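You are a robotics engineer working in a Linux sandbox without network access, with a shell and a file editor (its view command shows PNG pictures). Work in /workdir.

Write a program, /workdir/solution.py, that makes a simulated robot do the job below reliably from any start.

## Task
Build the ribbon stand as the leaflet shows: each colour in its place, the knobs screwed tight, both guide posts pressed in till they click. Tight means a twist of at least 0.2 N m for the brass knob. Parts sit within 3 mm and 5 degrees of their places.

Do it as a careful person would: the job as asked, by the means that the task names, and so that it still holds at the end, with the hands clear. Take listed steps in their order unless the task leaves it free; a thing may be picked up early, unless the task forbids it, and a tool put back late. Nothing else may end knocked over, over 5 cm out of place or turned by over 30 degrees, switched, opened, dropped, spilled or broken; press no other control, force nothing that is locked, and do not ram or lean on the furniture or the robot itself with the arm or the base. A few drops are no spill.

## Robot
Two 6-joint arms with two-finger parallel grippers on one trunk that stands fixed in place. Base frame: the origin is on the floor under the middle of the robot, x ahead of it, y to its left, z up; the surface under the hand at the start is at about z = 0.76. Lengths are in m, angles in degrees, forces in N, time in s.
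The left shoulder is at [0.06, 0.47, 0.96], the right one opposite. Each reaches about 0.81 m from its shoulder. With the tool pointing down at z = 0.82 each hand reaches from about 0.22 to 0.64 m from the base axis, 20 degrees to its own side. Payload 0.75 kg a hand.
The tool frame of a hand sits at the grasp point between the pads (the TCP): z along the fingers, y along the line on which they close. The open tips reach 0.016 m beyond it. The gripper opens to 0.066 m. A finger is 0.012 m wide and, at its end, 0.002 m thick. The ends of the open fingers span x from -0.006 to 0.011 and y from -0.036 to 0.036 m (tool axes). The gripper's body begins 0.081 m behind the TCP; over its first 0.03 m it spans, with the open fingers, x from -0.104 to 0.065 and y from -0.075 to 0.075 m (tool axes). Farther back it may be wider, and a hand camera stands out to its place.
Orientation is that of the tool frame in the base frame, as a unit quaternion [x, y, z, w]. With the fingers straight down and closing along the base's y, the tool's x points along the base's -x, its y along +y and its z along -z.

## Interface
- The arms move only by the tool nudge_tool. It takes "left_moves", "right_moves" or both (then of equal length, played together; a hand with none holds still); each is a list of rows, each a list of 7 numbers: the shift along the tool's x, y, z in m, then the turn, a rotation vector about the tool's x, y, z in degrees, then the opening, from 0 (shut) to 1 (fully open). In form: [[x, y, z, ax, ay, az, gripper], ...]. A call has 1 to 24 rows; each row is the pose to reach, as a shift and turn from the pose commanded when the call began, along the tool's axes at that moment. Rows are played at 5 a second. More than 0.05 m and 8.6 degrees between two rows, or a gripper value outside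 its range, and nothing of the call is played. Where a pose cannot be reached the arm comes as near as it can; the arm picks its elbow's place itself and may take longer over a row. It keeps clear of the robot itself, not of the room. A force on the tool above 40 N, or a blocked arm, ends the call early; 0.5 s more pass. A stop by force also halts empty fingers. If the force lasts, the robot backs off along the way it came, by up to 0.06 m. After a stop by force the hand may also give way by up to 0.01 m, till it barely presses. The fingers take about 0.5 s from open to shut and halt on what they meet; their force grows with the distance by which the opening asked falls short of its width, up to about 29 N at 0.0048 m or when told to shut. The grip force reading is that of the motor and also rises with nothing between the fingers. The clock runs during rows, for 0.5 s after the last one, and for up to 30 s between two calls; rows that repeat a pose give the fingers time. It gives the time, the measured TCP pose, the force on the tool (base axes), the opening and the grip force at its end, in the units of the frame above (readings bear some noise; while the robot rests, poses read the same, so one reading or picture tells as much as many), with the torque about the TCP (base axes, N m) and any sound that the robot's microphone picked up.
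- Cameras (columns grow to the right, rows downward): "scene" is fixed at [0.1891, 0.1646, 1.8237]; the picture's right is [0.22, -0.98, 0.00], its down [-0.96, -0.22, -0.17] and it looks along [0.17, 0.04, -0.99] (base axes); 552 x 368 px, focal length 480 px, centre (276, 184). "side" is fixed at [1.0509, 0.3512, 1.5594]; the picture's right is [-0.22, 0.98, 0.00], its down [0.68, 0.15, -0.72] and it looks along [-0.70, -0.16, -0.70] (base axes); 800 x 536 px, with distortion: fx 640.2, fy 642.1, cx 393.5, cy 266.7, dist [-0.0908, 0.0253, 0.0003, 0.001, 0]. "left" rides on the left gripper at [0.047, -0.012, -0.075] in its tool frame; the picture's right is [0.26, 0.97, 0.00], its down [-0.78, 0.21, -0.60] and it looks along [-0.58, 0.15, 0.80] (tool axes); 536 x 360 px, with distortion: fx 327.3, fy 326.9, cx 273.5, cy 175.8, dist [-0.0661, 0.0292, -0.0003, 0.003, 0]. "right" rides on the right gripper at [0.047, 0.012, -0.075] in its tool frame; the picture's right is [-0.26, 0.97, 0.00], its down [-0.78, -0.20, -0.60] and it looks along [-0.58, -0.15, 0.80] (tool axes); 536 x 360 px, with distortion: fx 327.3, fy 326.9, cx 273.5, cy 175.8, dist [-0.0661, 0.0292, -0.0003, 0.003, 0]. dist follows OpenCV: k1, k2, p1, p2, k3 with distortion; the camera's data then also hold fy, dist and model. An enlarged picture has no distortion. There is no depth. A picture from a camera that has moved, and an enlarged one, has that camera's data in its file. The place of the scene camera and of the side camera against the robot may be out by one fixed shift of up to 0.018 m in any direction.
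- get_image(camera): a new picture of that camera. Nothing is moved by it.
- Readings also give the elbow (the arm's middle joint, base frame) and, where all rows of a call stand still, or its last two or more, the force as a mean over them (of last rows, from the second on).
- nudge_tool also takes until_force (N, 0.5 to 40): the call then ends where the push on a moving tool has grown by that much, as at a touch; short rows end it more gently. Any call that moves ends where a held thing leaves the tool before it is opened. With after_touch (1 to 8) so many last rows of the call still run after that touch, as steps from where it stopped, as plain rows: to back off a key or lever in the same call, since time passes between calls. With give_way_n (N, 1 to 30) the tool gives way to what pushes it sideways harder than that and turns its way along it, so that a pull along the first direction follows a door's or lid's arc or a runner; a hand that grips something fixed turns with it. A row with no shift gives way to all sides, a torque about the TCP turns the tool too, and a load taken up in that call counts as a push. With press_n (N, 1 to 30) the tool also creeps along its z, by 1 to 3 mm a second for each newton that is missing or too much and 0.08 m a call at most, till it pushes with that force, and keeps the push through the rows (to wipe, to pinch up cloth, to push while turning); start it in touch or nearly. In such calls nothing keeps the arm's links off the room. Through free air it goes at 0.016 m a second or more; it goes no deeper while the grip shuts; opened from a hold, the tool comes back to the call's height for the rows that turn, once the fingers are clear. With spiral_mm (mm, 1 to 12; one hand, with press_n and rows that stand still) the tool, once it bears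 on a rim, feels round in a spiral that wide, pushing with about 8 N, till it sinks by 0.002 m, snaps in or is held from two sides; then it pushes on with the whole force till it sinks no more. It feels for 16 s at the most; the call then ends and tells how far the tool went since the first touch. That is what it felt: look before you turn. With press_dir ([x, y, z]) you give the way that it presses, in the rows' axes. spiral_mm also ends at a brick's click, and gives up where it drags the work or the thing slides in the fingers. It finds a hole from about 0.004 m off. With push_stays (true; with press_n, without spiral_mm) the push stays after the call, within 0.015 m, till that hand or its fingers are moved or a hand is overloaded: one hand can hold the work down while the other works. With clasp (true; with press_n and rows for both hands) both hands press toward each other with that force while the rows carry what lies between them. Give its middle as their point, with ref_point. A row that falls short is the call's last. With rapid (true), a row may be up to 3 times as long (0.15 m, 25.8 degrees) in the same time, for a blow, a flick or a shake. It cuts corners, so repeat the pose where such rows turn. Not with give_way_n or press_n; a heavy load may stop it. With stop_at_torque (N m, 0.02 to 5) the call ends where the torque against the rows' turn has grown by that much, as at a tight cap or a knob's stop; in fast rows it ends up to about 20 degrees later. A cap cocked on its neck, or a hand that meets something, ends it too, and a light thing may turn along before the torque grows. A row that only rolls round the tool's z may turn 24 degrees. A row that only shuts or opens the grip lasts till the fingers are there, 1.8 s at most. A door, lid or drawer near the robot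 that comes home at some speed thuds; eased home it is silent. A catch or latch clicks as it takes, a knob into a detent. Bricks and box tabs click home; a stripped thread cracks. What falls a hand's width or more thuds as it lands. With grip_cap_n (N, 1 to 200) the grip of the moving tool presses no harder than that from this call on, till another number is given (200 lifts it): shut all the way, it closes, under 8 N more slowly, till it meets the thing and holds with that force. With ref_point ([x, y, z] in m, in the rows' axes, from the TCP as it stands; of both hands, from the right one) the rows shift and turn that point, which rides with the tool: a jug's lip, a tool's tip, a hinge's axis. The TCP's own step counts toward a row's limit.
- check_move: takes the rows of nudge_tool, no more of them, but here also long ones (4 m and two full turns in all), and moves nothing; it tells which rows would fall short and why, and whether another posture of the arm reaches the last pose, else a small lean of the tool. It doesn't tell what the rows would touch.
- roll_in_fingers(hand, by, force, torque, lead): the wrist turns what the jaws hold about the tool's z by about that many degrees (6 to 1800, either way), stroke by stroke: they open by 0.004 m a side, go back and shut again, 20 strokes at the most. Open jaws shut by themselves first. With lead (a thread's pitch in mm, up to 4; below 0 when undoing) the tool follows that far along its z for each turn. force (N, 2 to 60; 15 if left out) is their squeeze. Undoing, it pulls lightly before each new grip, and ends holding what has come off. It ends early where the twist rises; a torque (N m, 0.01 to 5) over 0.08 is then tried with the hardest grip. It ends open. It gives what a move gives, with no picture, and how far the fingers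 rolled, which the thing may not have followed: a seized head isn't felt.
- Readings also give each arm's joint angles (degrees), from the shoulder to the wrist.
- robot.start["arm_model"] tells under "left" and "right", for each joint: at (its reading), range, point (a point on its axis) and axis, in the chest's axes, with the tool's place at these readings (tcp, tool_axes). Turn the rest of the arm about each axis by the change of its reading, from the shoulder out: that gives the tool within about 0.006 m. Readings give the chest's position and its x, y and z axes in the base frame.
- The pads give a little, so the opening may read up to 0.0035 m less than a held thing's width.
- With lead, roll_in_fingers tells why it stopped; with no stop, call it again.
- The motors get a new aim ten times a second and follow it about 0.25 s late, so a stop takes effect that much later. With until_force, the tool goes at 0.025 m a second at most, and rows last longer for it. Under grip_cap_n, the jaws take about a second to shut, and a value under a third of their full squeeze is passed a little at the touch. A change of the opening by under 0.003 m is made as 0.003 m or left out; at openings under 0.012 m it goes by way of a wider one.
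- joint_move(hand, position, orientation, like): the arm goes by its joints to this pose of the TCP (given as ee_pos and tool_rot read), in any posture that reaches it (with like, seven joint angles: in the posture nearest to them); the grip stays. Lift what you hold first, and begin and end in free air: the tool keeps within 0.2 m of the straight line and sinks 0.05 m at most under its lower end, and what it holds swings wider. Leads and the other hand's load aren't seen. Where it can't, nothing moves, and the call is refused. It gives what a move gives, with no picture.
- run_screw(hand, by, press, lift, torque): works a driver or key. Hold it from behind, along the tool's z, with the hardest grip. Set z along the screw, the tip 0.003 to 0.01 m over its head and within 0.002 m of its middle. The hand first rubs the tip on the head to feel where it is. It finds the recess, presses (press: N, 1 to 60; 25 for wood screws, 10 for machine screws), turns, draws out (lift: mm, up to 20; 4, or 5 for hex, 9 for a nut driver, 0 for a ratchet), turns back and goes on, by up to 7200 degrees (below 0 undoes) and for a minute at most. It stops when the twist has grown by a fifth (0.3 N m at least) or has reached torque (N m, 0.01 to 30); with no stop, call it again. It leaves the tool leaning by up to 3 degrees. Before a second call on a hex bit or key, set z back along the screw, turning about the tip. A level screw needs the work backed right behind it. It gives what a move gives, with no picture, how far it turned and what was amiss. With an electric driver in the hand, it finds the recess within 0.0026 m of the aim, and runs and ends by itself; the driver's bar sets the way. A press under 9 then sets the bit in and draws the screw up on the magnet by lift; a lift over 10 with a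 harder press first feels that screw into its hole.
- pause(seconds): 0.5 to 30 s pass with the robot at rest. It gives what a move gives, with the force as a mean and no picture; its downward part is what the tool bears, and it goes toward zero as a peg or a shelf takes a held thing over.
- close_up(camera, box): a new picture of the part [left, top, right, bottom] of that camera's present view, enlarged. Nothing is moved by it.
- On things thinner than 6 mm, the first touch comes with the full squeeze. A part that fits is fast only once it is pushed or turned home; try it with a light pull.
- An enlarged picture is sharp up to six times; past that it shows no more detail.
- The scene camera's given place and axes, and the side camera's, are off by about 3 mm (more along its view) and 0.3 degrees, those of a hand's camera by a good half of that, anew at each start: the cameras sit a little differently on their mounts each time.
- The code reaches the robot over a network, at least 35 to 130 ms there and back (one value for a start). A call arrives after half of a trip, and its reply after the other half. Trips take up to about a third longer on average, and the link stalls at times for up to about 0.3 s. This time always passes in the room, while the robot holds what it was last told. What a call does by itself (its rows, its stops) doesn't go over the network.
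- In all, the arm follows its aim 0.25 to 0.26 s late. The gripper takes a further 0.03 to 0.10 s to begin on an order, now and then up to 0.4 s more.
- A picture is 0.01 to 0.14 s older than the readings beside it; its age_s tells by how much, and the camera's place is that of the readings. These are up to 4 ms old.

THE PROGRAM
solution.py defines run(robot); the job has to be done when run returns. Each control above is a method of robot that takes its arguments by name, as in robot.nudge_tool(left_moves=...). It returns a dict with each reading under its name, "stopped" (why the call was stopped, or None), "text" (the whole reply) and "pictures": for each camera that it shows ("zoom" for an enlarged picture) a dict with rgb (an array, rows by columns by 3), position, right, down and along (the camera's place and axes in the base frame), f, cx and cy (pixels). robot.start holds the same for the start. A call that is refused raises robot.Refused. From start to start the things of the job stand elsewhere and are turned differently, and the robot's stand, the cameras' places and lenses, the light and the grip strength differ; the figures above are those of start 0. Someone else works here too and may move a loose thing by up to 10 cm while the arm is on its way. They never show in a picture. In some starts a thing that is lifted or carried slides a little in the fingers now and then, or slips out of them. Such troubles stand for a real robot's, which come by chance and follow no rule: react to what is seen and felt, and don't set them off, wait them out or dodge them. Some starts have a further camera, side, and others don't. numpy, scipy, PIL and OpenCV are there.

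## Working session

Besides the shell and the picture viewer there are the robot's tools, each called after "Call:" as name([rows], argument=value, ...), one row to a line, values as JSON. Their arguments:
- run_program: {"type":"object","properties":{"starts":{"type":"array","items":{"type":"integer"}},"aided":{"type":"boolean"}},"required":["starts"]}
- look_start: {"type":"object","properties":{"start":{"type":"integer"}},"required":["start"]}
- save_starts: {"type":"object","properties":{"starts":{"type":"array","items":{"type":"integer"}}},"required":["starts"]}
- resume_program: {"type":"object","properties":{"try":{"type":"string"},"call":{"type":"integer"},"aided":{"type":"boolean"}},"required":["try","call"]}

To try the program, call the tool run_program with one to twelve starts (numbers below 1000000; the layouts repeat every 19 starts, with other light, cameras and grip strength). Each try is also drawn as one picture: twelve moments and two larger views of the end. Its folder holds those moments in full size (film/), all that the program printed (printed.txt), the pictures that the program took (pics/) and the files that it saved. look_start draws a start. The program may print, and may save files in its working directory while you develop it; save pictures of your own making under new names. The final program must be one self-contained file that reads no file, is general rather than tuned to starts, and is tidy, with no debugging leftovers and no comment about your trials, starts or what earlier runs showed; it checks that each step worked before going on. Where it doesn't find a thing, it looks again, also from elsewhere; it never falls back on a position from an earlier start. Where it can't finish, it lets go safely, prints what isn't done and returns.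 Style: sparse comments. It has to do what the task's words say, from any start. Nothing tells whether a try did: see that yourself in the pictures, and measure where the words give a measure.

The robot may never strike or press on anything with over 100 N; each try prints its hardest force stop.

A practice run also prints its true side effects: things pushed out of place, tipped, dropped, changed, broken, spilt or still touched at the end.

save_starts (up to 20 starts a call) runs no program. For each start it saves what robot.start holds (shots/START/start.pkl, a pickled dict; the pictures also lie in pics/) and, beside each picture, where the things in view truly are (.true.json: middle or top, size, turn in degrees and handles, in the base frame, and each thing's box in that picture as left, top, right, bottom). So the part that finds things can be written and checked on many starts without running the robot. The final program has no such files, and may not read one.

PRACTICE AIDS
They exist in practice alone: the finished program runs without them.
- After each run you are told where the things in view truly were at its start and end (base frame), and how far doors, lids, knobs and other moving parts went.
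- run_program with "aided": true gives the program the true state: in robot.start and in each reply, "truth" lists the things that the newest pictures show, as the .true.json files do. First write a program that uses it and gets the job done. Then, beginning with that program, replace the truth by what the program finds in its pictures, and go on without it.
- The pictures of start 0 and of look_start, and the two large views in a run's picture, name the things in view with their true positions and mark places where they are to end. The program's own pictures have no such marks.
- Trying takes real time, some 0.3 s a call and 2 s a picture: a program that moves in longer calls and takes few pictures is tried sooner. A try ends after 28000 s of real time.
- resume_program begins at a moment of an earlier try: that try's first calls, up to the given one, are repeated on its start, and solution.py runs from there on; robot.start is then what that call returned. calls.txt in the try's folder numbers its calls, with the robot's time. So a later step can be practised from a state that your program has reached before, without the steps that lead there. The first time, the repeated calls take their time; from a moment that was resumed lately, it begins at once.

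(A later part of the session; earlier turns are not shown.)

```bash
cd /workdir; cat src/c_model.py src/d_find.py
```

```text
# ---------------------------------------------------------------- shapes

class Shape:
    """Solids and visible edges of a thing in its own frame, given in mm."""

    def __init__(self, rods=(), blocks=(), circles=(), lobes=()):
        self.rods = np.reshape(rods, (-1, 5)) / 1000  # x, y, radius, low, high
        self.blocks = np.reshape(blocks, (-1, 4)) / 1000  # half length, half width, low, high
        lines = [(np.zeros((0, 3)),) * 2]
        for x, y, radius, z, *wave in np.reshape(circles, (-1, 4)).tolist() + list(lobes):
            count = int(max(16, 3 * radius))
            phase = (np.arange(count)[:, None] + [0, 0.01]) * 2 * np.pi / count
            reach = radius + (wave[0] * np.cos(wave[1] * phase) if wave else 0)
            points = np.stack([x + reach * np.cos(phase), y + reach * np.sin(phase), z + 0 * phase], -1) / 1000
            lines.append((points[:, 0], unit(points[:, 1] - points[:, 0])))
        self.hulls = [np.array(list(itertools.product((-a, a), (-b, b), ends))) for a, b, *ends in self.blocks]
        for corners in self.hulls:
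            lines += [self.segment(p, q, 0.005) for p, q in itertools.combinations(corners, 2) if (p != q).sum() == 1]
        self.lines = [np.vstack(part) for part in zip(*lines)]
        self.hulls += [np.array([[x, y, z] + r * heading(k) for z in ends for k in range(0, 360, 15)])
                       for x, y, r, *ends in self.rods]
        self.points = np.vstack(self.hulls)
        self.low, self.high = self.points.min(0), self.points.max(0)
        self.middle, self.radius = (self.low + self.high) / 2, np.linalg.norm(self.high - self.low) / 2

    @staticmethod
    def segment(a, b, step):
        count = int(np.linalg.norm(b - a) / step) + 1
        return a + (np.arange(count)[:, None] + 0.5) / count * (b - a), np.tile(unit(b - a), (count, 1))

    def edges(self, eye):
        """Points and directions of the edges, with the rods' outlines as seen from an eye."""
        lines = [self.lines]
        for x, y, radius, low, high in self.rods:
            way = eye - [x, y, 0]
            if np.hypot(*way[:2]) > 1.5 * radius:
                for side in (-1, 1):
                    foot = [x, y, 0] + radius * heading(
                        bearing(way) + side * np.degrees(np.arccos(radius / np.hypot(*way[:2]))))
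                    lines.append(self.segment(foot + UP * low, foot + UP * high, 0.002))
        return [np.vstack(part) for part in zip(*lines)]

    def distance(self, points):
        x, y, z = np.moveaxis(points, -1, 0)
        solids = [(np.hypot(x - a, y - b) - r, np.maximum(low - z, z - high)) for a, b, r, low, high in self.rods]
        solids += [(np.abs(x) - a, np.abs(y) - b, np.maximum(low - z, z - high)) for a, b, low, high in self.blocks]
        return np.min([np.sqrt(sum(np.maximum(d, 0) ** 2 for d in sides)) + np.minimum(np.max(sides, 0), 0)
                       for sides in solids], 0)


def reel_shape(height):
    return Shape(rods=[(0, 0, 28, 0, 1.5), (0, 0, 26.3, 1.5, height - 1.5), (0, 0, 28, height - 1.5, height)],
                 circles=[(0, 0, 28, 0), (0, 0, 28, height), (0, 0, 13.7, height), (0, 0, 8.65, height)])


# The base's y points from the row of holes to the row of spindles.
SPINDLES = [(-82, 18), (0, 18), (82, 18)]
HOLES = [(-41, -40), (41, -40)]
BASE = Shape(blocks=[(125, 60, 0, 22)],
             rods=[(x, y, *size) for x, y in SPINDLES for size in ((8, 22, 78.6), (6.5, 78.6, 80.6), (2.9, 80.6, 96.3))],
             circles=[(x, y, *size) for x, y in SPINDLES for size in ((8, 22), (6.5, 80.6), (2, 97.3))]
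             + [(x, y, 4.7, 21.8) for x, y in HOLES])
RING = Shape(rods=[(0, 0, 18, 0, 11)], circles=[(0, 0, 18, 0), (0, 0, 18, 11), (0, 0, 8.7, 11)])
WIDE_REEL, NARROW_REEL = reel_shape(29), reel_shape(16)
BAR = Shape(blocks=[(102, 12, 0, 10)], circles=[(x, 0, 3.7, 10) for x, _ in SPINDLES] * 3)
KNOB = Shape(rods=[(0, 0, 8, 0, 9.3), (0, 0, 13.5, 9.3, 20.3)], circles=[(0, 0, 8, 0)],
             lobes=[(0, 0, 13.5, 9.2, 0.6, 8), (0, 0, 12.8, 20.9, 0.6, 8)])
POST_BODY = Shape(rods=[(0, 0, 8, 11, 15), (0, 0, 6, 15, 52), (0, 0, 7.9, 52, 56.1)])
PEG = Shape(rods=[(0, 0, 4, 0.5, 10)], circles=[(0, 0, 3.1, 0)])
POST = Shape(rods=[(0, 0, 4, 0.5, 11), *1000 * POST_BODY.rods],
             circles=[(0, 0, *size) for size in ((3.1, 0), (8, 11), (8, 15), (8, 15), (6.1, 15.1), (6.1, 51.9),
                                                 (7.9, 52), (7.1, 56.8))])
LONG_BOARD = Shape(blocks=[(140, 95, 0, 8)])
HOLDERS = [(-45, -70), (45, -70)]
HOLDER_PAIR = Shape(rods=[(x, y, 9, 8, 20) for x, y in HOLDERS])
SHORT_BOARD = Shape(blocks=[(115, 100, 0, 8)], rods=1000 * HOLDER_PAIR.rods,
                    circles=[(x, y, radius, 20) for x, y in HOLDERS for radius in (9, 4.6)])
LEAFLET = Shape(blocks=[(5, 220, 0, 310)])
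PLATFORM = Shape(blocks=[(180, 610, 780, 835)], rods=[(60, y, 85, 835, 1000) for y in (-470, 470)])


class Thing:
    def __init__(self, name, shape, T=None):
        self.name, self.shape, self.T = name, shape, T

    @property
    def middle(self):
        return apply(self.T, self.shape.middle)

    @property
    def axis(self):
        return self.T[:3, 2]

    def at(self, T):
        return Thing(self.name, self.shape, T)


def clearance(points, things, enough=0.02):
    """The distance of each point from the nearest thing, up to a distance that is enough."""
    result = np.full(points.shape[:-1], enough)
    for thing in things:
        local = apply(inverse(thing.T), points)
        near = ((local > thing.shape.low - enough) & (local < thing.shape.high + enough)).all(-1)
        if near.any():
            result[near] = np.minimum(result[near], thing.shape.distance(local[near]))
    return result


# ---------------------------------------------------------------- fitting shapes to pictures

SIGHT = np.r_[np.geomspace(0.0008, 0.025, 18), np.arange(0.03, 0.2, 0.006)]


class Evidence:
    """The colour steps that pictures show across a thing's visible edges. Moves are in mm and degrees."""

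    def __init__(self, thing, pictures, others, reach):
        self.depth = max(6, int(reach))
        parts = [self.gather(thing, picture, others, reach) for picture in pictures]
        self.slopes, self.offsets, self.strengths = (np.vstack(part) for part in zip(*parts))
        self.count = len(self.slopes)

    def gather(self, thing, picture, others, reach):
        points, ways = thing.shape.edges(apply(inverse(thing.T), picture.eye))
        points, ways = apply(thing.T, points), ways @ thing.T[:3, :3].T
        rays = unit(picture.eye - points)
        sight = points[:, None] + SIGHT[:, None] * rays[:, None]
        pixels = picture.project(points)
        seen = picture.shows(pixels, 4) & (np.abs((rays * ways).sum(1)) < 0.95)
        seen[seen] = clearance(sight[seen], [thing, *others], 0.001).min(1) > -0.0002
        seen &= ~picture.screened(points)
        if not seen.any():
            return np.zeros((0, 6)), np.zeros((0, self.depth)), np.zeros((0, self.depth))
        points, ways, rays, pixels = points[seen], ways[seen], rays[seen], pixels[seen]
        across = unit(np.cross(rays, ways))
        along = unit(picture.project(points + 0.001 * ways) - pixels)
        normal = along[:, ::-1] * [1, -1]
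        scale = ((picture.project(points + 0.001 * across) - pixels) * normal).sum(1)
        step = max(0.5, np.median(np.abs(scale)) / 8)
        half = int(reach * np.median(np.abs(scale)) / step) + 6
        spots = pixels[:, None] + step * np.arange(-half, half + 1)[:, None] * normal[:, None]
        profile = np.mean([picture.sample(spots + 2 * k * step * along[:, None], picture.smooth)
                           for k in range(-2, 3)], 0)
        change = np.linalg.norm(profile[:, 2:] - profile[:, :-2], axis=2) / (profile[:, 1:-1].mean(2) + 30)
        clear = picture.sample(spots, picture.hidden) == 0
        change *= ((clear | ~clear[:, half, None]) & picture.shows(spots, 3))[:, 1:-1]
        before, here, after = change[:, :-2], change[:, 1:-1], change[:, 2:]
        peaks = np.where((here > before) & (here >= after) & (before * after > 0), here, 0)
        offsets = np.arange(2 - half, half - 1) + (after - before) / np.maximum(4 * here - 2 * (before + after), 1e-6)
        best = np.argsort(-peaks, axis=1)[:, :self.depth]
        peaks, offsets = np.take_along_axis(peaks, best, 1), np.take_along_axis(offsets, best, 1)
        slopes = np.c_[across, np.cross(1000 * (points - thing.middle), across) * np.pi / 180]
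        return slopes, offsets * step / scale[:, None], peaks ** 2 / (peaks ** 2 + 0.06 ** 2)

    def likeness(self, moves, blur):
        miss = self.offsets - (moves @ self.slopes.T)[..., None]
        return self.strengths * np.exp(-0.5 * np.minimum((miss / blur) ** 2, 50))

    def support(self, moves, blur=0.4):
        return self.likeness(moves, blur).max(-1).sum(-1) / max(self.count, 1)

    def settle(self, move, blurs, stiffness, home):
        for blur in np.repeat(blurs, 3):
            share = self.likeness(move, blur) * self.strengths
            share *= 0.1 / blur ** 2 / (share.sum(1, keepdims=True) + 0.15)
            move = np.linalg.solve(self.slopes.T @ (self.slopes * share.sum(1, keepdims=True)) + stiffness,
                                   self.slopes.T @ (share * self.offsets).sum(1) + stiffness @ home)
        return move


def fit(thing, pictures, others, spread, axes=np.eye(3)):
    """The pose that suits the pictures best, and the share of its edges that they show (NaN if out of sight).

    spread tells how far off the thing's pose may be along and about the axes, in mm and degrees.
    """
    root = np.kron(np.eye(2), axes) * np.maximum(spread, 0.01)
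    stiffness, first = np.linalg.inv(root @ root.T), thing
    random = np.random.default_rng(0)

    def moved(thing, move):
        R = rot(np.radians(move[3:]))
        return thing.at(pose(R, thing.middle + move[:3] / 1000 - R @ thing.middle) @ thing.T)

    def home(thing):
        return np.r_[1000 * (first.middle - thing.middle), np.degrees(rotvec(first.T[:3, :3] @ thing.T[:3, :3].T))]

    reach = min(2.5 * max(*spread[:3], 12 * thing.shape.radius * max(spread[3:])) + 1.5, 16)
    evidence, trials = Evidence(thing, pictures, others, reach), []
    guesses = random.normal(size=(int(150 * reach), 6)) @ root.T
    scores = np.concatenate([evidence.support(part, 0.9) for part in np.array_split(guesses, int(reach))])
    for guess in [np.zeros(6), *guesses[np.argsort(-scores)[:int(reach / 2) + 2]]]:
        trial = moved(thing, evidence.settle(guess, [1.0, 0.6], stiffness, np.zeros(6)))
        if any(np.abs(home(trial) - home(other)).max() < 0.7 for _, other, _ in trials):
            continue
        for blurs in ([0.7, 0.5], [0.35, 0.25]):
            close = Evidence(trial, pictures, others, 2.5)
            move = close.settle(np.zeros(6), blurs, stiffness, home(trial))
            trial = moved(trial, move)
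        support = close.support(move) if close.count >= 25 else np.nan
        trials.append((support - 0.004 * home(trial) @ stiffness @ home(trial), trial, support))
    _, best, support = max(trials, key=lambda trial: np.nan_to_num(trial[0], nan=-9))
    return best.T, support


def right_way_round(post, pictures, others):
    """The pose of a post, turned end for end if its peg shows at the other end: the rest looks alike both ways."""
    def showing(T):
        evidence = Evidence(Thing("peg", PEG, T), pictures, [*others, Thing("body", POST_BODY, post.T)], 2.5)
        return (evidence.support(np.zeros(6), 0.5) - 0.3) * evidence.count

    flipped = post.T @ pose(turn([1, 0, 0], 180), UP * 0.0673)
    log("    peg %.1f %.1f" % (showing(post.T), showing(flipped)))  #dev
    return flipped if showing(flipped) > showing(post.T) + 2 else post.T


# ---------------------------------------------------------------- finding things

# Log colour against that of the boards: red over green, blue over green, brightness; and how far each may stray.
MATERIALS = {
    "wood": ((0, 0, -0.1), (0.12, 0.16, 0.45)),
    "dark wood": ((0.17, 0.14, -0.65), (0.19, 0.15, 0.65)),
    "black": ((-0.17, 0.35, -0.95), (0.16, 0.16, 0.75)),
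    "steel": ((-0.2, 0.36, 0), (0.14, 0.17, 0.85)),
    "paper": ((-0.15, 0.29, 0.3), (0.09, 0.11, 0.5)),
    "brass": ((0.1, -0.7, -0.1), (0.25, 0.38, 0.8)),
    "red": ((0.9, 0.36, -0.95), (0.35, 0.2, 0.6)),
    "yellow": ((0.05, -0.75, 0.05), (0.2, 0.35, 0.55)),
    "green": ((-0.9, -0.12, -0.35), (0.4, 0.25, 0.6)),
    "white": ((-0.18, 0.33, 0.6), (0.12, 0.14, 0.35)),
    "purple": ((0.18, 0.95, -0.55), (0.18, 0.28, 0.6)),
    "blue": ((-0.55, 0.88, -0.2), (0.28, 0.28, 0.6)),
}
RISER = 0.008
UPRIGHT, LYING, UPSIDE_DOWN = (turn([0, 1, 0], degrees) for degrees in (0, 90, 180))


def log_colour(rgb):
    red, green, blue = np.moveaxis(np.log(rgb + np.float32(4)), -1, 0)
    return np.stack([red - green, blue - green, green], -1)


def board_colour(picture):
    colours = log_colour(Plan(picture, TABLE, (0.3, 0.55, -0.25, 0.75), 0.003).rgb).reshape(-1, 3)
    middle = np.array([0.2, -0.38, 4.8])
    for width in ((0.25, 0.25, 1), (0.15, 0.15, 0.6), (0.1, 0.1, 0.5)):
        middle = np.median(colours[(np.abs(colours - middle) < width).all(1)], 0)
    return middle


def near_edge(picture, table):
    """The x of the table's near edge: the one step in colour that runs all along it."""
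    plan = Plan(picture, table, (WORK_AREA[0], 0.36, -0.25, 0.8), 0.002)
    colours = cv2.blur(log_colour(plan.rgb), (1, 9))
    steps = np.linalg.norm(colours[:, 4:] - colours[:, :-4], axis=2) * plan.valid[:, :-4]
    return plan.points[0, 2 + np.percentile(steps, 25, axis=0).argmax(), 0]


def floor_behind(picture, point, things, table):
    """The height at which the line of sight through a point meets a thing or the table."""
    levels = np.arange(table + 0.115, table, -0.0005)
    way = point - picture.eye
    inside = clearance(picture.eye + np.outer((levels - picture.eye[2]) / way[2], way), things) < 0
    return levels[inside.argmax()] if inside.any() else table


def attitudes(shape, fallen):
    """The ways in which a thing may rest."""
    ways = {POST: [LYING, UPRIGHT, UPSIDE_DOWN], KNOB: [UPRIGHT, UPSIDE_DOWN, LYING, turn([0, 1, 0], 57)],
            BAR: [UPRIGHT, turn([1, 0, 0], 90)]}.get(shape, [UPRIGHT, LYING])
    return ways if fallen else ways[:1]


def resting(shape, R, point):
    """The pose of a shape with its middle above a point and its lowest part at that point's height."""
    return pose(R, point - R @ shape.middle - UP * ((shape.points - shape.middle) @ R[2]).min())


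def grain(image, blur, faint):
    """The direction of an image's steps at each pixel, as the cosine and sine of twice its angle."""
    across, down = (np.atleast_3d(cv2.Scharr(image, cv2.CV_32F, k, 1 - k, scale=1 / 32)) for k in (1, 0))
    parts = np.stack([across ** 2 - down ** 2, 2 * across * down, across ** 2 + down ** 2], -1).sum(2)
    parts = cv2.GaussianBlur(parts, (0, 0), blur)
    return parts[..., :2] / (parts[..., 2:] + faint ** 2)


class Finder:
    """Looks in one picture for patches with the colour and the outline of a thing."""
    STEP = 0.0015

    def __init__(self, picture, reference, world, area=WORK_AREA):
        self.picture, self.table, self.layers = picture, world.table, {}
        self.plan = Plan(picture, self.table + 0.015, area, self.STEP)
        self.free = self.plan.valid & (picture.sample(self.plan.pixels, picture.hidden) == 0)
        self.free &= (self.plan.points - picture.eye) @ picture.T[:3, 2] > 0.05
        self.free &= picture.on_level(self.plan.pixels, self.table)[..., 0] > world.edge - 0.005
        self.colour = log_colour(self.plan.rgb * np.float32(picture.gain_against(reference))) - board_colour(reference)
        self.grain = grain(np.log(self.plan.rgb + np.float32(20)), 1.2, 0.07)
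        before = log_colour(reference.sample(reference.project(self.plan.points))) - board_colour(reference)
        self.changed = (np.abs(cv2.blur(self.colour - before, (3, 3))) > [0.12, 0.12, 0.2]).any(-1)

    def layer(self, material):
        if material not in self.layers:
            middle, width = MATERIALS[material]
            self.layers[material] = 1 / (1 + (((self.colour - middle) / width) ** 2).sum(-1) ** 3)
            if material == "steel":
                glint = cv2.GaussianBlur(cv2.Laplacian(np.float32(self.colour), -1) ** 2, (0, 0), 1.5).sum(-1)
                self.layers[material] *= glint / (glint + 0.08)
        return np.float32(self.free * self.layers[material])

    def silhouette(self, thing):
        mask = np.zeros(self.free.shape, np.uint8)
        for hull in thing.shape.hulls:
            spots = self.picture.on_level(self.picture.project(apply(thing.T, hull)), self.plan.z)
            pixels = np.int32(16 * (spots[:, :2] - self.plan.origin) / self.STEP)
            cv2.fillConvexPoly(mask, cv2.convexHull(pixels), 1, shift=4)
        return mask

    def unchanged(self, thing):
        """Whether the place of a thing looks as it did in the reference picture."""
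        inside = self.silhouette(thing) > 0
        return self.changed[inside].sum() < 0.15 * inside.sum()

    def without(self, things, changes_only=False):
        """The same search, leaving out the pixels of known things, and those that have not changed if asked."""
        other = copy.copy(self)
        for thing in things:
            other.free = other.free & (cv2.dilate(self.silhouette(thing), np.ones((3, 3))) == 0)
        if changes_only:
            patches = cv2.erode(np.uint8(self.changed & other.free), np.ones((2, 2)))
            other.free = other.free & (cv2.dilate(patches, np.ones((11, 11))) > 0)
        return other

    def cover(self, thing):
        """The share of a thing's silhouette that has its colour."""
        inside = self.silhouette(thing) > 0
        return float(self.layer(KINDS[thing.name][1])[inside].sum() / max(inside.sum(), 1))

    def miscoloured(self, thing):
        """Whether another kind of the same shape has more of a thing's colour."""
        return any(self.cover(Thing(name, shape, thing.T)) > self.cover(thing) + 0.1
                   for name, (shape, _) in KINDS.items() if shape is thing.shape)

    def leaflet(self):
        """The leaflet, by the white strip along its foot."""
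        def outline(step):
            x, y = np.meshgrid(*[np.arange(-80, 81) * step] * 2)
            depth = np.where(x < -0.002, 0.002 - x / 4, -x)
            return np.float32(np.where(x > 0.02, 1, np.maximum(depth, np.abs(y) - 0.215)))

        _, spot, degrees = next(self.patches("paper", outline, np.arange(-24, 25, 1.5), 1, 2))
        foot = self.picture.on_level(self.picture.project(spot), self.table) + [0.003, 0, 0]
        return Thing("leaflet", LEAFLET, pose(turn(UP, degrees) @ turn([0, 1, 0], 30), foot))

    def patches(self, material, outline, turns, count, coarse):
        """The best places and turns for an outline, given as a function from points to distances."""
        step = self.STEP * coarse
        layers = np.dstack([self.layer(material), self.grain * self.free[..., None]])
        layers = cv2.split(np.ascontiguousarray(cv2.blur(layers, (coarse, coarse))[::coarse, ::coarse]))
        distance = outline(step)
        best, best_turn = np.full(layers[0].shape, -1.0), np.zeros(layers[0].shape)
        for degrees in turns:
            matrix = cv2.getRotationMatrix2D([len(distance) // 2] * 2, -float(degrees), 1)
            turned = cv2.warpAffine(distance, matrix, distance.shape, borderMode=cv2.BORDER_REPLICATE)
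            inside, rim, around = ((turned > low) & (turned <= high) for low, high in
                                   ((-1, -0.001), (-0.002, 0.002), (0.002, 0.008 + step)))
            kernels = np.dstack([inside / inside.sum() - 0.4 * around / around.sum(),
                                 grain(turned, 0.5, 1e-5) * rim[..., None] / rim.sum()])
            score = sum(cv2.filter2D(layer, -1, kernel, borderType=cv2.BORDER_CONSTANT)
                        for layer, kernel in zip(layers, cv2.split(np.float32(kernels)))) / 2
            best, best_turn = np.maximum(best, score), np.where(score > best, degrees, best_turn)
        for _ in range(count):
            row, column = np.unravel_index(best.argmax(), best.shape)
            yield best[row, column], self.plan.place(np.array([column, row]) * coarse), best_turn[row, column]
            cv2.circle(best, (int(column), int(row)), int(0.024 * coarse / step), -1, -1)

    def guesses(self, name, R, known, count, fallen):
        shape, material = KINDS[name]
        large = shape.radius > 0.08
        half = np.ptp(shape.points @ R[2]) / 2

        def outline(step):
            span = np.arange(-int(shape.radius / step) - 8, int(shape.radius / step) + 9) * step
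            points = np.stack(np.meshgrid(span, span, np.linspace(-0.9, 0.9, 5) * half), -1) @ R + shape.middle
            return np.float32(shape.distance(points).min(2))

        turns = range(0, 180, 4) if large else range(0, 180, 10) if abs(R[2, 2]) < 0.9 else [0]
        floors = [] if shape is BASE else [thing for thing in known if fallen or thing.shape.radius > 0.08]
        for score, spot, degrees in self.patches(material, outline, turns, count, 2 if large else 1):
            if score > 0.2:
                near = [spot] if large else [spot + 0.008 * heading(way) for way in range(0, 360, 90)]
                levels = sorted(floor_behind(self.picture, point, floors, self.table) for point in near)
                height = shape.blocks[0, 3] if large else half
                for floor in [levels[-1], levels[0]] if fallen and np.ptp(levels) > 0.004 else levels[-1:]:
                    floor += RISER * (shape is BAR and not fallen)
                    foot = self.picture.on_level(self.picture.project(spot), floor + height) - UP * height
                    for further in range(0, 360, 360 if len(turns) == 1 else 45 if shape is KNOB else 180):
                        yield resting(shape, turn(UP, degrees + further) @ R, foot)

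    def find(self, name, known, count, fallen=False):
        """Things of a kind with their merits, the most likely first."""
        shape, found = KINDS[name][0], []
        spare = {POST: 4, RING: 2}.get(shape, 1)
        poses = [T for R in attitudes(shape, fallen) for T in self.guesses(name, R, known, count + spare, fallen)]
        if shape is POST:
            poses += [board.T @ pose(None, [x / 1000, y / 1000, 0.009])
                      for board in known if board.shape is SHORT_BOARD for x, y in HOLDERS]
        spread = [3, 3, 2.5, 9, 9, 15 if shape is KNOB else 4]
        if shape.radius > 0.08:
            spread = [3, 3, 4, 5, 5, 1.5] if fallen else [3, 3, 1, 0.1, 0.1, 1.5]
        for T in poses:
            thing = Thing(name, shape, T)
            thing.T, support = fit(thing, [self.picture], known, spread)
            if not self.miscoloured(thing):
                found.append((np.nan_to_num(support) * self.cover(thing) ** 0.5, thing))
        chosen = []
        for merit, thing in sorted(found, key=lambda item: -item[0]):
            if all(np.linalg.norm(thing.middle - other.middle) > 0.016 for _, other in chosen):
                chosen.append((merit, thing))
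        return chosen


KINDS = {"long board": (LONG_BOARD, "wood"), "short board": (SHORT_BOARD, "wood"),
         "base": (BASE, "dark wood"), "top bar": (BAR, "dark wood"),
         **{colour + " reel": (WIDE_REEL, colour) for colour in ("red", "yellow", "green")},
         **{colour + " reel": (NARROW_REEL, colour) for colour in ("white", "purple", "blue")},
         "spacer ring": (RING, "black"), "knob": (KNOB, "brass"), "guide post": (POST, "steel")}
```

```bash
cd /workdir; cat src/e_plan.py; sed -n 1,330p src/f_job.py
```

```text
# ---------------------------------------------------------------- planning holds

# A finger's sections (z, x from, x to, thickness) and the boxes of the hand's body, in the tool's frame, in mm.
SECTIONS = np.array([(-81, -25, 25, 35), (-50, -28, 30, 30), (-34, -26, 21, 20), (6, -6, 12.5, 5), (16, -3, 11, 2.5)])
BODY = [((-25, 25), (-75, 75), (-112, -81)), ((-113, -25), (-22, 22), (-135, -95)),
        ((43, 65), (-24, 24), (-89, -67)), ((-30, 25), (-25, 25), (-230, -112))]
WIDTHS = {RING: 0.036, WIDE_REEL: 0.056, NARROW_REEL: 0.056, BAR: 0.024, KNOB: 0.028, POST: 0.016}


@functools.lru_cache(None)
def hand_points(opening):
    points = []
    for z in np.r_[16:-20:-4, -20:-82:-7.5]:
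        low, high, thickness = (np.interp(z, SECTIONS[:, 0], SECTIONS[:, k]) for k in (1, 2, 3))
        points += itertools.product(np.linspace(low, high, 5), np.outer([-1, 1], 500 * opening + np.array(
            [0, thickness])).ravel(), [z])
    for box in BODY:
        points += itertools.product(*(np.linspace(a, b, int((b - a) / 14) + 2) for a, b in box))
    return np.array(points) / 1000


def opening_for(shape):
    return min(WIDTHS[shape] + 0.013, Arm.FULL)


class Hold:
    """A way to hold a thing: the tool's pitch against its axis, and where on that axis the pads lie."""

    def __init__(self, pitch, height, cost=0.0, pad=(3, 0, 9)):
        self.pitch, self.height, self.cost = pitch, height, cost
        R = turn([0, 1, 0], pitch) @ hand_rotation(0)
        self.T = pose(R, (UP * height - R @ pad) / 1000)

    def tool(self, T, spin):
        return T @ pose(turn(UP, spin)) @ self.T


def holds(shape):
    def standing(pitches, tips, price, **options):
        return [Hold(pitch, tips + extra + 7 * np.cos(np.radians(pitch)) + 8 * abs(np.sin(np.radians(pitch))),
                     (pitch / price) ** 2 + extra / 2, **options) for pitch in pitches for extra in (0, 2.5)]

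    if shape is POST:
        heights = {False: ((24, 0), (31, 1), (13, 1), (42, 2), (54, 3)), True: ((36, 0), (26, 1), (45, 1))}
        return [Hold(0, 53)] + [
            Hold(sense * (90 + lean), height, (lean / 20) ** 2 + price, (3, 0, 9.5 + abs(lean) / 12))
            for sense in (1, -1) for lean in (0, -15, 15, -30, 30, -45, 45) for height, price in heights[abs(lean) > 40]]
    if shape is KNOB:
        return (standing([0], 4, 1, pad=(0, 0, 9)) + standing([15, -15, 30, -30], 3, 15)
                + [Hold(pitch, 15, 4) for pitch in (45, -45, 90, -90, 135, -135)])
    if shape is BAR:
        return standing([0, 10, -10, 20, -20], 0.5, 10)
    return standing([0, 10, -10, 20, -20, 30, -30, 45, -45], 4 if shape is WIDE_REEL else 1.5, 20)


def levelled(thing):
    """The pose of a thing, turned about its axis in the one way that planning counts spins from."""
    T = thing.T
    if thing.shape in (BAR, KNOB) and thing.axis[2] > 0.7:
        return T
    across = unit(np.cross(UP, thing.axis) if abs(thing.axis[2]) < 0.995 else np.cross(thing.axis, [1, 0, 0]))
    return pose(np.array([np.cross(across, thing.axis), across, thing.axis]).T, T[:3, 3])


def facing(thing, way):
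    """The pose of a thing, with its axis turned towards a way if both its ends are alike."""
    if thing.shape in (KNOB, POST) or thing.axis @ way >= 0:
        return thing.T
    return thing.T @ pose(turn([1, 0, 0], 180), 2 * thing.shape.middle)


def cheapest(option):
    return option[0]


def backed(T, distance):
    return T @ pose(None, [0, 0, -distance])


class World:
    """What is known of the things on the table."""

    def __init__(self, table):
        self.table, self.edge = table, WORK_AREA[0]
        self.boards, self.fixed, self.loose, self.placed = [], [Thing("platform", PLATFORM, np.eye(4))], [], []
        self.base = None

    @property
    def built(self):
        return [self.base] + [part.at(self.base.T @ part.T) for part in self.placed] if self.base else []

    def parts(self, name):
        return [thing for thing in self.loose if thing.name == name]

    def is_loose(self, thing):
        """Whether a part that was found lies by itself, and not in another thing or on a spindle or hole."""
        local = apply(inverse(self.base.T), thing.middle)[:2] * 1000
        mounted = np.linalg.norm(np.array(SPINDLES + HOLES) - local, axis=1).min() < 5 and thing.axis[2] > 0.95
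        return (thing.middle[0] > self.edge + 0.006 and not mounted
                and clearance(thing.middle[None], self.loose + self.built)[0] > 0.002)

    def things(self, *but):
        return [thing for thing in self.boards + self.fixed + self.built + self.loose if thing not in but]

    def obstacles(self, *but):
        """All that rises above the table and the boards."""
        return self.things(*self.boards, *but) + [
            Thing("holders", HOLDER_PAIR, board.T) for board in self.boards if board.shape is SHORT_BOARD]

    def room(self, T, opening, *but):
        """How far the hand in a pose stays from everything; its body counts as thicker than it is."""
        local = hand_points(round(opening, 3))
        points, margin = apply(T, local), np.interp(local[:, 2], [-0.07, 0], [0.007, 0])
        floor = np.minimum(clearance(points, self.boards), points[:, 2] - self.table) + 0.004
        return (np.minimum(clearance(points, self.obstacles(*but)), floor) - margin).min()

    def rating(self, arm, way, opening, *but):
        """What it costs to work in the first of some poses, with room in the second too and all of them in reach."""
        tool = way[0]
        lean, stretch = angle(tool[:3, 2], -UP), max(arm.stretch(step) for step in way)
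        q = arm.solve(tool) if lean <= 50 and abs(tool[2, 1]) <= 0.42 and stretch <= 0.99 else None
        room = -1 if q is None else min(self.room(step, opening, *but) for step in way[:2])
        if room < -0.0015:
            return np.inf
        return ((lean / 40) ** 2 + (3 * tool[2, 1]) ** 2 + (max(0.006 - room, 0) / 0.003) ** 2
                + (max(stretch - 0.94, 0) / 0.02) ** 2 + (abs(q[5]) / 165) ** 8 + (q[3] / 60) ** 2)

    def options(self, arm, thing, hold, rise=0.02, but=()):
        """The tool's poses for a hold on a thing that the arm reaches, with their costs, the best first."""
        T = levelled(thing)
        tools = [hold.tool(T, spin) for spin in range(0, 360, 180 if thing.shape is BAR else 15)]
        costs = [self.rating(arm, [tool, backed(tool, 0.025), raised(tool, rise)], opening_for(thing.shape), thing, *but)
                 for tool in tools]
        return sorted((option for option in zip(costs, tools) if option[0] < np.inf), key=cheapest)

    def inland(self, point):
        """How far a point lies within the outline round the boards and the base, where the table is surely free."""
        corners = np.vstack([apply(board.T, board.shape.points)[:, :2] for board in self.boards + [self.base]])
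        return cv2.pointPolygonTest(cv2.convexHull(np.float32(corners)), point[:2].tolist(), True)

    def way_out(self, thing):
        """The shift over the table that takes a thing farthest from the others."""
        points = apply(thing.T, thing.shape.lines[0]) + UP * 0.003

        def freedom(shift):
            room = clearance(points + np.linspace(0, 1, 6)[:, None, None] * shift, self.things(thing), 0.03)
            blocked = room.min() < min(room[0].min() - 0.001, 0.001)
            return room[-1].mean() + room[-1].min() - blocked + min(self.inland(thing.middle + shift), 0) / 2

        return max((length * heading(way) for length in (0.015, 0.03, 0.045) for way in range(0, 360, 20)), key=freedom)

    def free_spots(self, thing):
        """Places where a thing can be set down flat and clear of the others."""
        radius = np.hypot(*thing.shape.high[:2]) / 1.4 if thing.shape is not POST else 0.03
        rim = np.array([radius * heading(k) for k in range(0, 360, 30)] + [[0, 0, 0]])
        for x, y in itertools.product(np.arange(0.26, 0.5, 0.015), np.arange(-0.15, 0.7, 0.015)):
            spot = np.array([x, y, self.table + 0.004])
            if self.inland(spot) < radius - 0.02:
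                continue
            inside = clearance(spot + rim * (1 + 0.008 / radius), self.boards) < 0
            if inside.any() != inside.all():
                continue
            spot[2] = self.table + 0.008 * inside.all()
            room = clearance(spot + rim + UP * 0.008, self.obstacles(thing), 0.04).min()
            if room > 0.012:
                yield spot, room


# ---------------------------------------------------------------- the job

# Poses (x, y, z, yaw, lean, way of the lean) from which each hand's camera sees the table for the calibration.
VIEWS = {
    "right": [(0.30, -0.25, 0.96, 40, 0, 0), (0.44, -0.22, 0.94, 120, 0, 0), (0.38, -0.10, 0.93, 80, 0, 0),
              (0.47, -0.06, 0.94, 170, 18, 45), (0.32, -0.02, 0.95, 0, 0, 0), (0.42, 0.04, 0.94, -80, 18, 55),
              (0.45, -0.08, 0.95, -110, 0, 0), (0.36, -0.16, 0.97, 60, 20, 0), (0.30, -0.05, 0.94, -30, 15, 120)],
    "left": [(0.36, 0.70, 0.95, -90, 0, 0), (0.44, 0.62, 0.94, -130, 15, 20), (0.30, 0.55, 0.97, 10, 0, 0),
             (0.40, 0.42, 0.94, 95, 0, 0), (0.46, 0.40, 0.95, -80, 20, -90), (0.34, 0.30, 0.99, 20, 0, 0),
             (0.47, 0.30, 0.94, 130, 0, 0), (0.40, 0.20, 0.94, -100, 0, 0), (0.30, 0.16, 0.95, -20, 10, -50),
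             (0.42, 0.06, 0.94, 70, 0, 0), (0.44, -0.02, 0.95, -140, 22, -50), (0.33, 0.02, 0.93, -50, 0, 0),
             (0.36, 0.50, 0.95, 60, 20, 120)]}
STUD_TOP, SPINDLE_TOP, BASE_TOP = 0.0973, 0.0806, 0.022
TIPS, PADS = np.array([0.003, 0, 0.016]), np.array([0, 0, 0.009])
# How far off the base may be, in mm and degrees.
STILL, NUDGED, SEEN_ANEW = [1.2, 1.2, 0.8, 0.3, 0.3, 0.5], [4, 4, 0.8, 0.3, 0.3, 1.5], [4, 4, 3, 0.7, 0.7, 1.5]


def seats(names, spots, height):
    return [Thing(name, KINDS[name][0], pose(None, np.array([x, y, height]) / 1000)) for name, (x, y) in zip(names, spots)]


# The leaflet's steps, as places in the base's frame.
STEPS = (seats(["spacer ring"] * 3, SPINDLES, 22)
         + seats(["red reel", "yellow reel", "green reel"], SPINDLES, 33)
         + seats(["white reel", "purple reel", "blue reel"], SPINDLES, 62)
         + seats(["top bar"], SPINDLES[1:], 80.6)
         + seats(["knob"] * 3, SPINDLES, 90.6)
         + seats(["guide post"] * 2, HOLES, 11))


class Job:
    def __init__(self, robot):
        self.robot = robot
        self.left, self.right = self.arms = Arm(robot, "left"), Arm(robot, "right")
        self.overhead = Overhead(robot)
        self.world = World(TABLE)
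        self.reference = self.finder = self.base_seen_from = None
        self.held, self.holds, self.parked = dict.fromkeys(self.arms), {}, set()
        self.as_found, self.last_seen, self.doubtful, self.failed = [], [], [], []

    # ------------------------------------------------------------ moving

    def lifted(self, arm, q):
        """The posture with the shoulder raised till the hand and its load pass over the stand."""
        points = hand_points(0.04)[::7]
        if self.held[arm]:
            points = np.vstack([points, apply(self.held[arm].T, self.held[arm].shape.points)])
        for _ in range(60):
            if apply(arm.forward(q), points)[:, 2].min() > self.world.table + 0.135:
                break
            q = q + [0, -0.75, 0, 0, 0.75, 0]
        return q

    def travel(self, arm, T, alone=True):
        goal = arm.solve(T)
        if goal is None:
            raise Trouble("a pose is out of reach")
        if alone:
            self.park(self.left if arm is self.right else self.right)
        self.parked.discard(arm)
        over = [self.lifted(arm, q) for q in np.linspace(arm.q, goal, int(np.abs(goal - arm.q).max() / 8) + 2)]
        path = [*np.linspace(arm.q, over[0], 4)[1:], *over, *np.linspace(over[-1], goal, 4)[1:]]
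        arm.follow([q for q, before in zip(path, [arm.q] + path) if np.abs(q - before).max() > 0.01] or [goal])

    def park(self, arm):
        if arm not in self.parked:
            self.travel(arm, pose(hand_rotation(arm.side * 90), [0.05, arm.side * 0.78, 1.12]), alone=False)
            self.parked.add(arm)

    # ------------------------------------------------------------ seeing

    def tour(self, spin=0, every=1):
        """Pictures of the table from both hands."""
        for arm in (self.right, self.left):
            for *place, yaw, lean, towards in VIEWS[arm.name][::every]:
                T = pose(hand_rotation(yaw + spin, lean, towards), place)
                if arm.solve(T) is not None:
                    self.travel(arm, T)
                    yield arm.look()

    def prepare(self):
        self.park(self.right)
        self.park(self.left)
        pictures = [self.overhead.survey()]
        for spin in (0, 40, -40):
            pictures += self.tour(spin)
            try:
                self.world.table = calibrate(self.arms, self.overhead, pictures)
            except Trouble as trouble:
                print("Taking more pictures, as", trouble)
            else:
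                self.reference, self.world.edge = pictures[0], near_edge(pictures[0], self.world.table)
                return self.survey(self.reference)
        raise Trouble("the cameras could not be calibrated")

    def missing(self, name):
        return (sum(seat.name == name for seat in STEPS if seat not in self.world.placed)
                - sum(thing.name == name for thing in self.world.loose))

    def survey(self, picture=None):
        """Finds the fixtures and the base with the overhead camera, and forgets the parts that may have moved."""
        self.park(self.right)
        self.park(self.left)
        world, finder = self.world, Finder(picture or self.overhead.survey(), self.reference, self.world)
        keep("survey", finder.picture)  #dev
        world.fixed[1:] = [finder.leaflet()]
        self.finder = finder = finder.without(world.fixed[1:])
        still = [thing for thing in world.loose if thing in self.as_found and finder.unchanged(thing)]
        self.last_seen += [thing for thing in world.loose if thing not in still]
        world.loose, world.boards, self.base_seen_from = still, [], None
        for name in ("long board", "short board"):
            world.boards += [thing for _, thing in finder.find(name, world.boards, 1)[:1]]
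        if not (world.base and self.refit(world.base, finder.picture, [3, 3, 1, 0.1, 0.1, 1.5], 0.5)):
            found = finder.find("base", world.boards, 1)
            if not found:
                raise Trouble("the base is not found")
            log("  found base", "%.2f" % found[0][0], 1000 * found[0][1].middle)  #dev
            before, world.base = world.base, found[0][1]
            if world.placed and world.base.T[:3, 0] @ before.T[:3, 0] < 0:
                world.base.T = world.base.T @ pose(turn(UP, 180))

    def candidates(self, finder, name, fallen, changes_only=False):
        """What may be loose parts of a kind in a picture; one that may have fallen is also sought on the stand."""
        world = self.world
        known = [part for part in world.built if not fallen or KINDS[part.name][1] == KINDS[name][1]] + world.loose
        found = finder.without(known, changes_only).find(
            name, world.boards + world.built + world.loose, self.missing(name), fallen)
        log("  found", name, [("%.2f" % merit, np.round(1000 * thing.middle).tolist(), "%.2f" % thing.axis[2]) for merit, thing in found[:5]])  #dev
        return [(merit, thing) for merit, thing in found if merit > 0.12][:self.missing(name) + 2]

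    def views(self, thing):
        """Up to two pictures of a thing's place from near by, from different sides."""
        point, options, pictures = thing.middle, [], []
        heights = np.array([0.09, 0.13, 0.17]) + 0.06 * (thing.shape is BAR)
        for arm, yaw, height, lean in itertools.product(self.arms, range(0, 360, 30), heights, (0, 25, 40)):
            R = hand_rotation(yaw, lean, bearing(point - arm.shoulder))
            T = pose(R, point - R @ [-0.65 * height, 0, height])
            q = arm.solve(T) if arm.stretch(T) < 0.98 else None
            eye = (T @ arm.camera)[:3, 3]
            if q is not None and q[2] < 140 and angle(eye - point, UP) < 55 and self.world.room(T, Arm.FULL) > 0.012:
                if clearance(np.linspace(point, eye, 60)[6:], self.world.things()).min() > 0.003:
                    options.append((20 * height + lean / 12 + abs(q[5]) / 180 + (arm is self.right), arm, T, eye))
        for _, arm, T, eye in sorted(options, key=cheapest):
            if len(pictures) < 2 and all(angle(eye - point, picture.eye - point) > 35 for picture in pictures):
                arm.opening = Arm.FULL
                self.travel(arm, T)
                pictures.append(arm.look())
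        return pictures

    def examine(self, guess, fallen):
        """The parts that pictures from near by agree on at about a place, the likeliest first."""
        pictures, guesses, found = self.views(guess), [guess], []
        if not pictures:
            return []
        area = np.repeat(guess.middle[:2], 2) + np.array([-1, 1, -1, 1]) * (guess.shape.radius + 0.035)
        finder = Finder(pictures[0], self.reference, self.world, area)
        guesses += [thing for _, thing in self.candidates(finder, guess.name, fallen)] if fallen is not None else []
        others, spin = self.world.things(), 12 if guess.shape is KNOB else 3
        for thing in guesses:
            supports = []
            for shown, spread in ((pictures, [4, 4, 4, 5, 5, spin]), (pictures[-1:], [2, 2, 2, 3, 3, 3]), (pictures[:1], [0.7] * 6)):
                thing.T, support = fit(thing, shown, others, spread)
                supports.append(np.nan_to_num(support))
            if thing.shape is POST:
                thing.T = right_way_round(thing, pictures, others)
            colour = 0.5 + finder.cover(thing) if thing.shape is BAR else min(1, 0.7 + 2 * finder.cover(thing))
            found.append((np.sqrt(supports[1] * supports[2]) * colour, thing))
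            note("examined %s %.2f %s %s" % (thing.name, found[-1][0], np.round(supports, 2), np.round(1000 * thing.middle)), pictures[0], thing, thing.T, finder.cover(thing), others)  #dev
        return [thing for merit, thing in sorted(found, key=cheapest, reverse=True)
                if merit > 0.43 and not finder.miscoloured(thing)
                and apply(thing.T, thing.shape.points)[:, 2].min() > self.world.table - 0.007]

    def locate(self, name, found, fallen):
        """Adds missing parts to the loose ones, taking a close look at all but the plainest candidates."""
        world = self.world
        for merit, thing in found:
            if self.missing(name) and world.is_loose(thing):
                options = [thing] if merit > 0.5 and not fallen else self.examine(thing, fallen)
                for option in [option for option in options if world.is_loose(option)][:1]:
                    (self.doubtful if len(self.failures(option)) > 1 else world.loose).append(option)

    def failures(self, thing):
        """The tool's poses in which taking a thing at this place has failed."""
        return [tool for place, tool in self.failed if np.linalg.norm(place - thing.middle) < 0.02]

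    def take_stock(self, needed):
        """Looks for the missing parts in the latest survey, and for the needed one all over the table."""
        finder, self.finder, self.doubtful = self.finder, None, []
        names = sorted(dict.fromkeys(seat.name for seat in STEPS), key=lambda name: name == needed)
        if finder and not self.as_found:
            for name in dict.fromkeys(seat.name for seat in STEPS):
                self.locate(name, self.candidates(finder, name, False), False)
            self.as_found = list(self.world.loose)
        elif finder:
            for name in names:
                self.locate(name, [(0, thing) for thing in self.last_seen[::-1] if thing.name == name], True)
                for changes_only in (True, False):
                    if self.missing(name):
                        self.locate(name, self.candidates(finder, name, True, changes_only), True)
        self.last_seen = []
        if finder and not self.world.parts(needed):
            for picture in self.tour(60 * len(self.failed)):
                area = np.repeat(picture.eye[:2], 2) + np.array([-1, 1, -1, 1]) * 0.25
                found = self.candidates(Finder(picture, self.reference, self.world, area), needed, True)
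                self.locate(needed, [(merit, thing) for merit, thing in found[:1] if merit > 0.28], True)
                if self.world.parts(needed):
                    break
        if not self.world.parts(needed):
            last_resort = [thing for thing in self.doubtful if thing.name == needed]
            if not last_resort:
                raise Trouble("no %s is found" % needed)
            self.world.loose.append(last_resort[0])

    def in_hand(self, arm):
        return [self.held[arm].at(arm.T @ self.held[arm].T)] if self.held[arm] else []

    def refit(self, thing, picture, spread, least):
        """Moves a thing to where a picture shows it; False if it isn't there, None if its place is hidden."""
        others = self.world.things(thing) + self.in_hand(self.left) + self.in_hand(self.right)
        T, support = fit(thing, [picture], others, spread)
        note("fit " + thing.name, picture, thing, T, support, others)  #dev
        if support >= least:
            thing.T = T
        return None if np.isnan(support) else bool(support >= least)

    def see_base(self, picture, spreads=(STILL, NUDGED)):
        if all(self.refit(self.world.base, picture, spread, 0.4) is False for spread in spreads):
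            raise Trouble("the base is not where it was")

    def holding(self, arm):
        return bool(self.held[arm]) and -0.009 < arm.width - WIDTHS[self.held[arm].shape] < 0.004

    def see_held(self, arm, picture, spread=(1.5, 0.3, 1.5, 0.7, 1.5, 1)):
        """Measures how a thing sits in the fingers, where it may have slid."""
        held, = self.in_hand(arm)
        if not self.holding(arm):
            raise Trouble("the %s is not in the fingers" % held.name)
        spin = [0, 0, 0, 0, 0, 10 * (held.shape is KNOB)]
        T, support = fit(held, [picture], [], np.add(spread, spin), arm.T[:3, :3])
        slid, better = fit(held, [picture], [], np.add([4, 1, 4, 2, 12, 2], spin), arm.T[:3, :3])
        if better > np.nan_to_num(support) + 0.06:
            log("    slid", support, better)  #dev
            T, support = slid, better
        note("held " + held.name, picture, held, T, support, [], arm)  #dev
        if not support > 0.4:
            raise Trouble("the %s is not seen in the fingers" % held.name)
        self.held[arm].T = inverse(arm.T) @ T

    def seated(self, seat, found):
        """The first of these parts that is at a seat, in the base's frame, or None."""
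        for part in found:
            part = part.at(inverse(self.world.base.T) @ part.T)
            miss = part.middle - seat.middle
            log("  seat", 1000 * miss, round(angle(part.axis, UP), 1))  #dev
            if np.linalg.norm(miss[:2]) < 0.003 and miss[2] > -0.005 and part.axis[2] > 0.95:
                return part

    def examine_seat(self, seat):
        return self.seated(seat, self.examine(seat.at(self.world.base.T @ seat.T), None))

    def see_seat(self, seat):
        """The part that the hand has just left at a seat, or None."""
        world, picture = self.world, self.left.look()
        world.placed.append(seat)
        try:
            self.see_base(picture, [NUDGED, SEEN_ANEW] if seat.shape is KNOB else [STILL, NUDGED])
        finally:
            world.placed.pop()
        self.base_seen_from = self.left.T
        part = seat.at(world.base.T @ seat.T)
        seen = self.refit(part, picture, [0.8, 0.8, 2.5, 2, 2, {KNOB: 15, BAR: 0.5}.get(seat.shape, 1)], 0.45)
        return self.seated(seat, [part] if seen else [])

    # ------------------------------------------------------------ picking up and setting down

    def view_pose(self, arm, tool):
        for back, aside, share in itertools.product((0.07, 0.05, 0.03), (0.02, 0), (0.85, 0.65, 0.4, 0.2, 0)):
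            T = raised(backed(tool, back * (1 - share)), back * share) @ pose(None, [aside, 0, 0])
            if arm.stretch(T) < 0.99 and arm.solve(T) is not None:
                break
        return T

    def sight(self, arm, thing, tool):
        """Measures a thing and its neighbours from near by; False if it lies otherwise than planned for."""
        world, planned = self.world, thing.at(thing.T)
        arm.opening = Arm.FULL
        self.travel(arm, self.view_pose(arm, tool))
        picture = arm.look()
        if not self.refit(thing, picture, [4, 4, 2.5, 5, 5, 12 if thing.shape is KNOB else 3], 0.42):
            world.loose.remove(thing)
            raise Trouble("the %s is not where it was seen" % thing.name)
        if thing.shape is POST and abs(thing.axis[2]) < 0.7:
            thing.T = right_way_round(thing, [picture], world.things(thing))
        for other in world.loose:
            if other is not thing and np.linalg.norm(other.middle - thing.middle) < 0.07 + other.shape.radius:
                self.refit(other, picture, [3, 3, 2, 3, 3, 3], 0.6)
        return np.linalg.norm(thing.middle - planned.middle) < 0.015 and angle(thing.axis, planned.axis) < 15

    def pick(self, arm, thing, hold, tool):
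        def aim():
            T = levelled(thing)
            spins = np.arange(0, 360, 180 if thing.shape is BAR else 1)
            return min((hold.tool(T, spin) for spin in spins), key=lambda option: gap(option, tool)[1])

        self.failed.append((thing.middle, tool))
        if not self.sight(arm, thing, tool):
            self.failed.pop()
            return False
        near = arm.line(backed(aim(), 0.028))
        if not near or arm.solve(aim(), near[-1]) is None or self.world.room(aim(), opening_for(thing.shape), thing) < -0.003:
            log("  no way in")  #dev
            return False
        arm.follow(near)
        if not self.refit(thing, arm.look(), [1.5, 1.5, 1.5, 2, 2, 5 if thing.shape is KNOB else 2], 0.4):
            raise Trouble("the %s is not where it was seen" % thing.name)
        tool, tips = aim(), np.array([0, 0, 0.012])
        arm.opening = opening_for(thing.shape)
        arm.go(backed(tool, 0.02))
        arm.settle(backed(tool, (apply(tool, tips) - apply(arm.T, tips))[2] / tool[2, 2]), tips, 0.0015)
        if arm.land(tool, tips, tolerance=0.0009) > 0.005:
            raise Trouble("the fingers do not get down round the %s" % thing.name)
        arm.grip(0)
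        log("  gripped", arm.width, arm.reply[arm.name + "_grip_force"], 1000 * apply(inverse(tool), arm.T[:3, 3]))  #dev
        self.world.loose.remove(thing)
        self.held[arm], self.holds[arm] = thing.at(inverse(arm.T) @ thing.T), hold
        self.held[arm].T[1, 3] -= self.held[arm].middle[1]
        arm.go(raised(arm.T, 0.02), 0.007)
```

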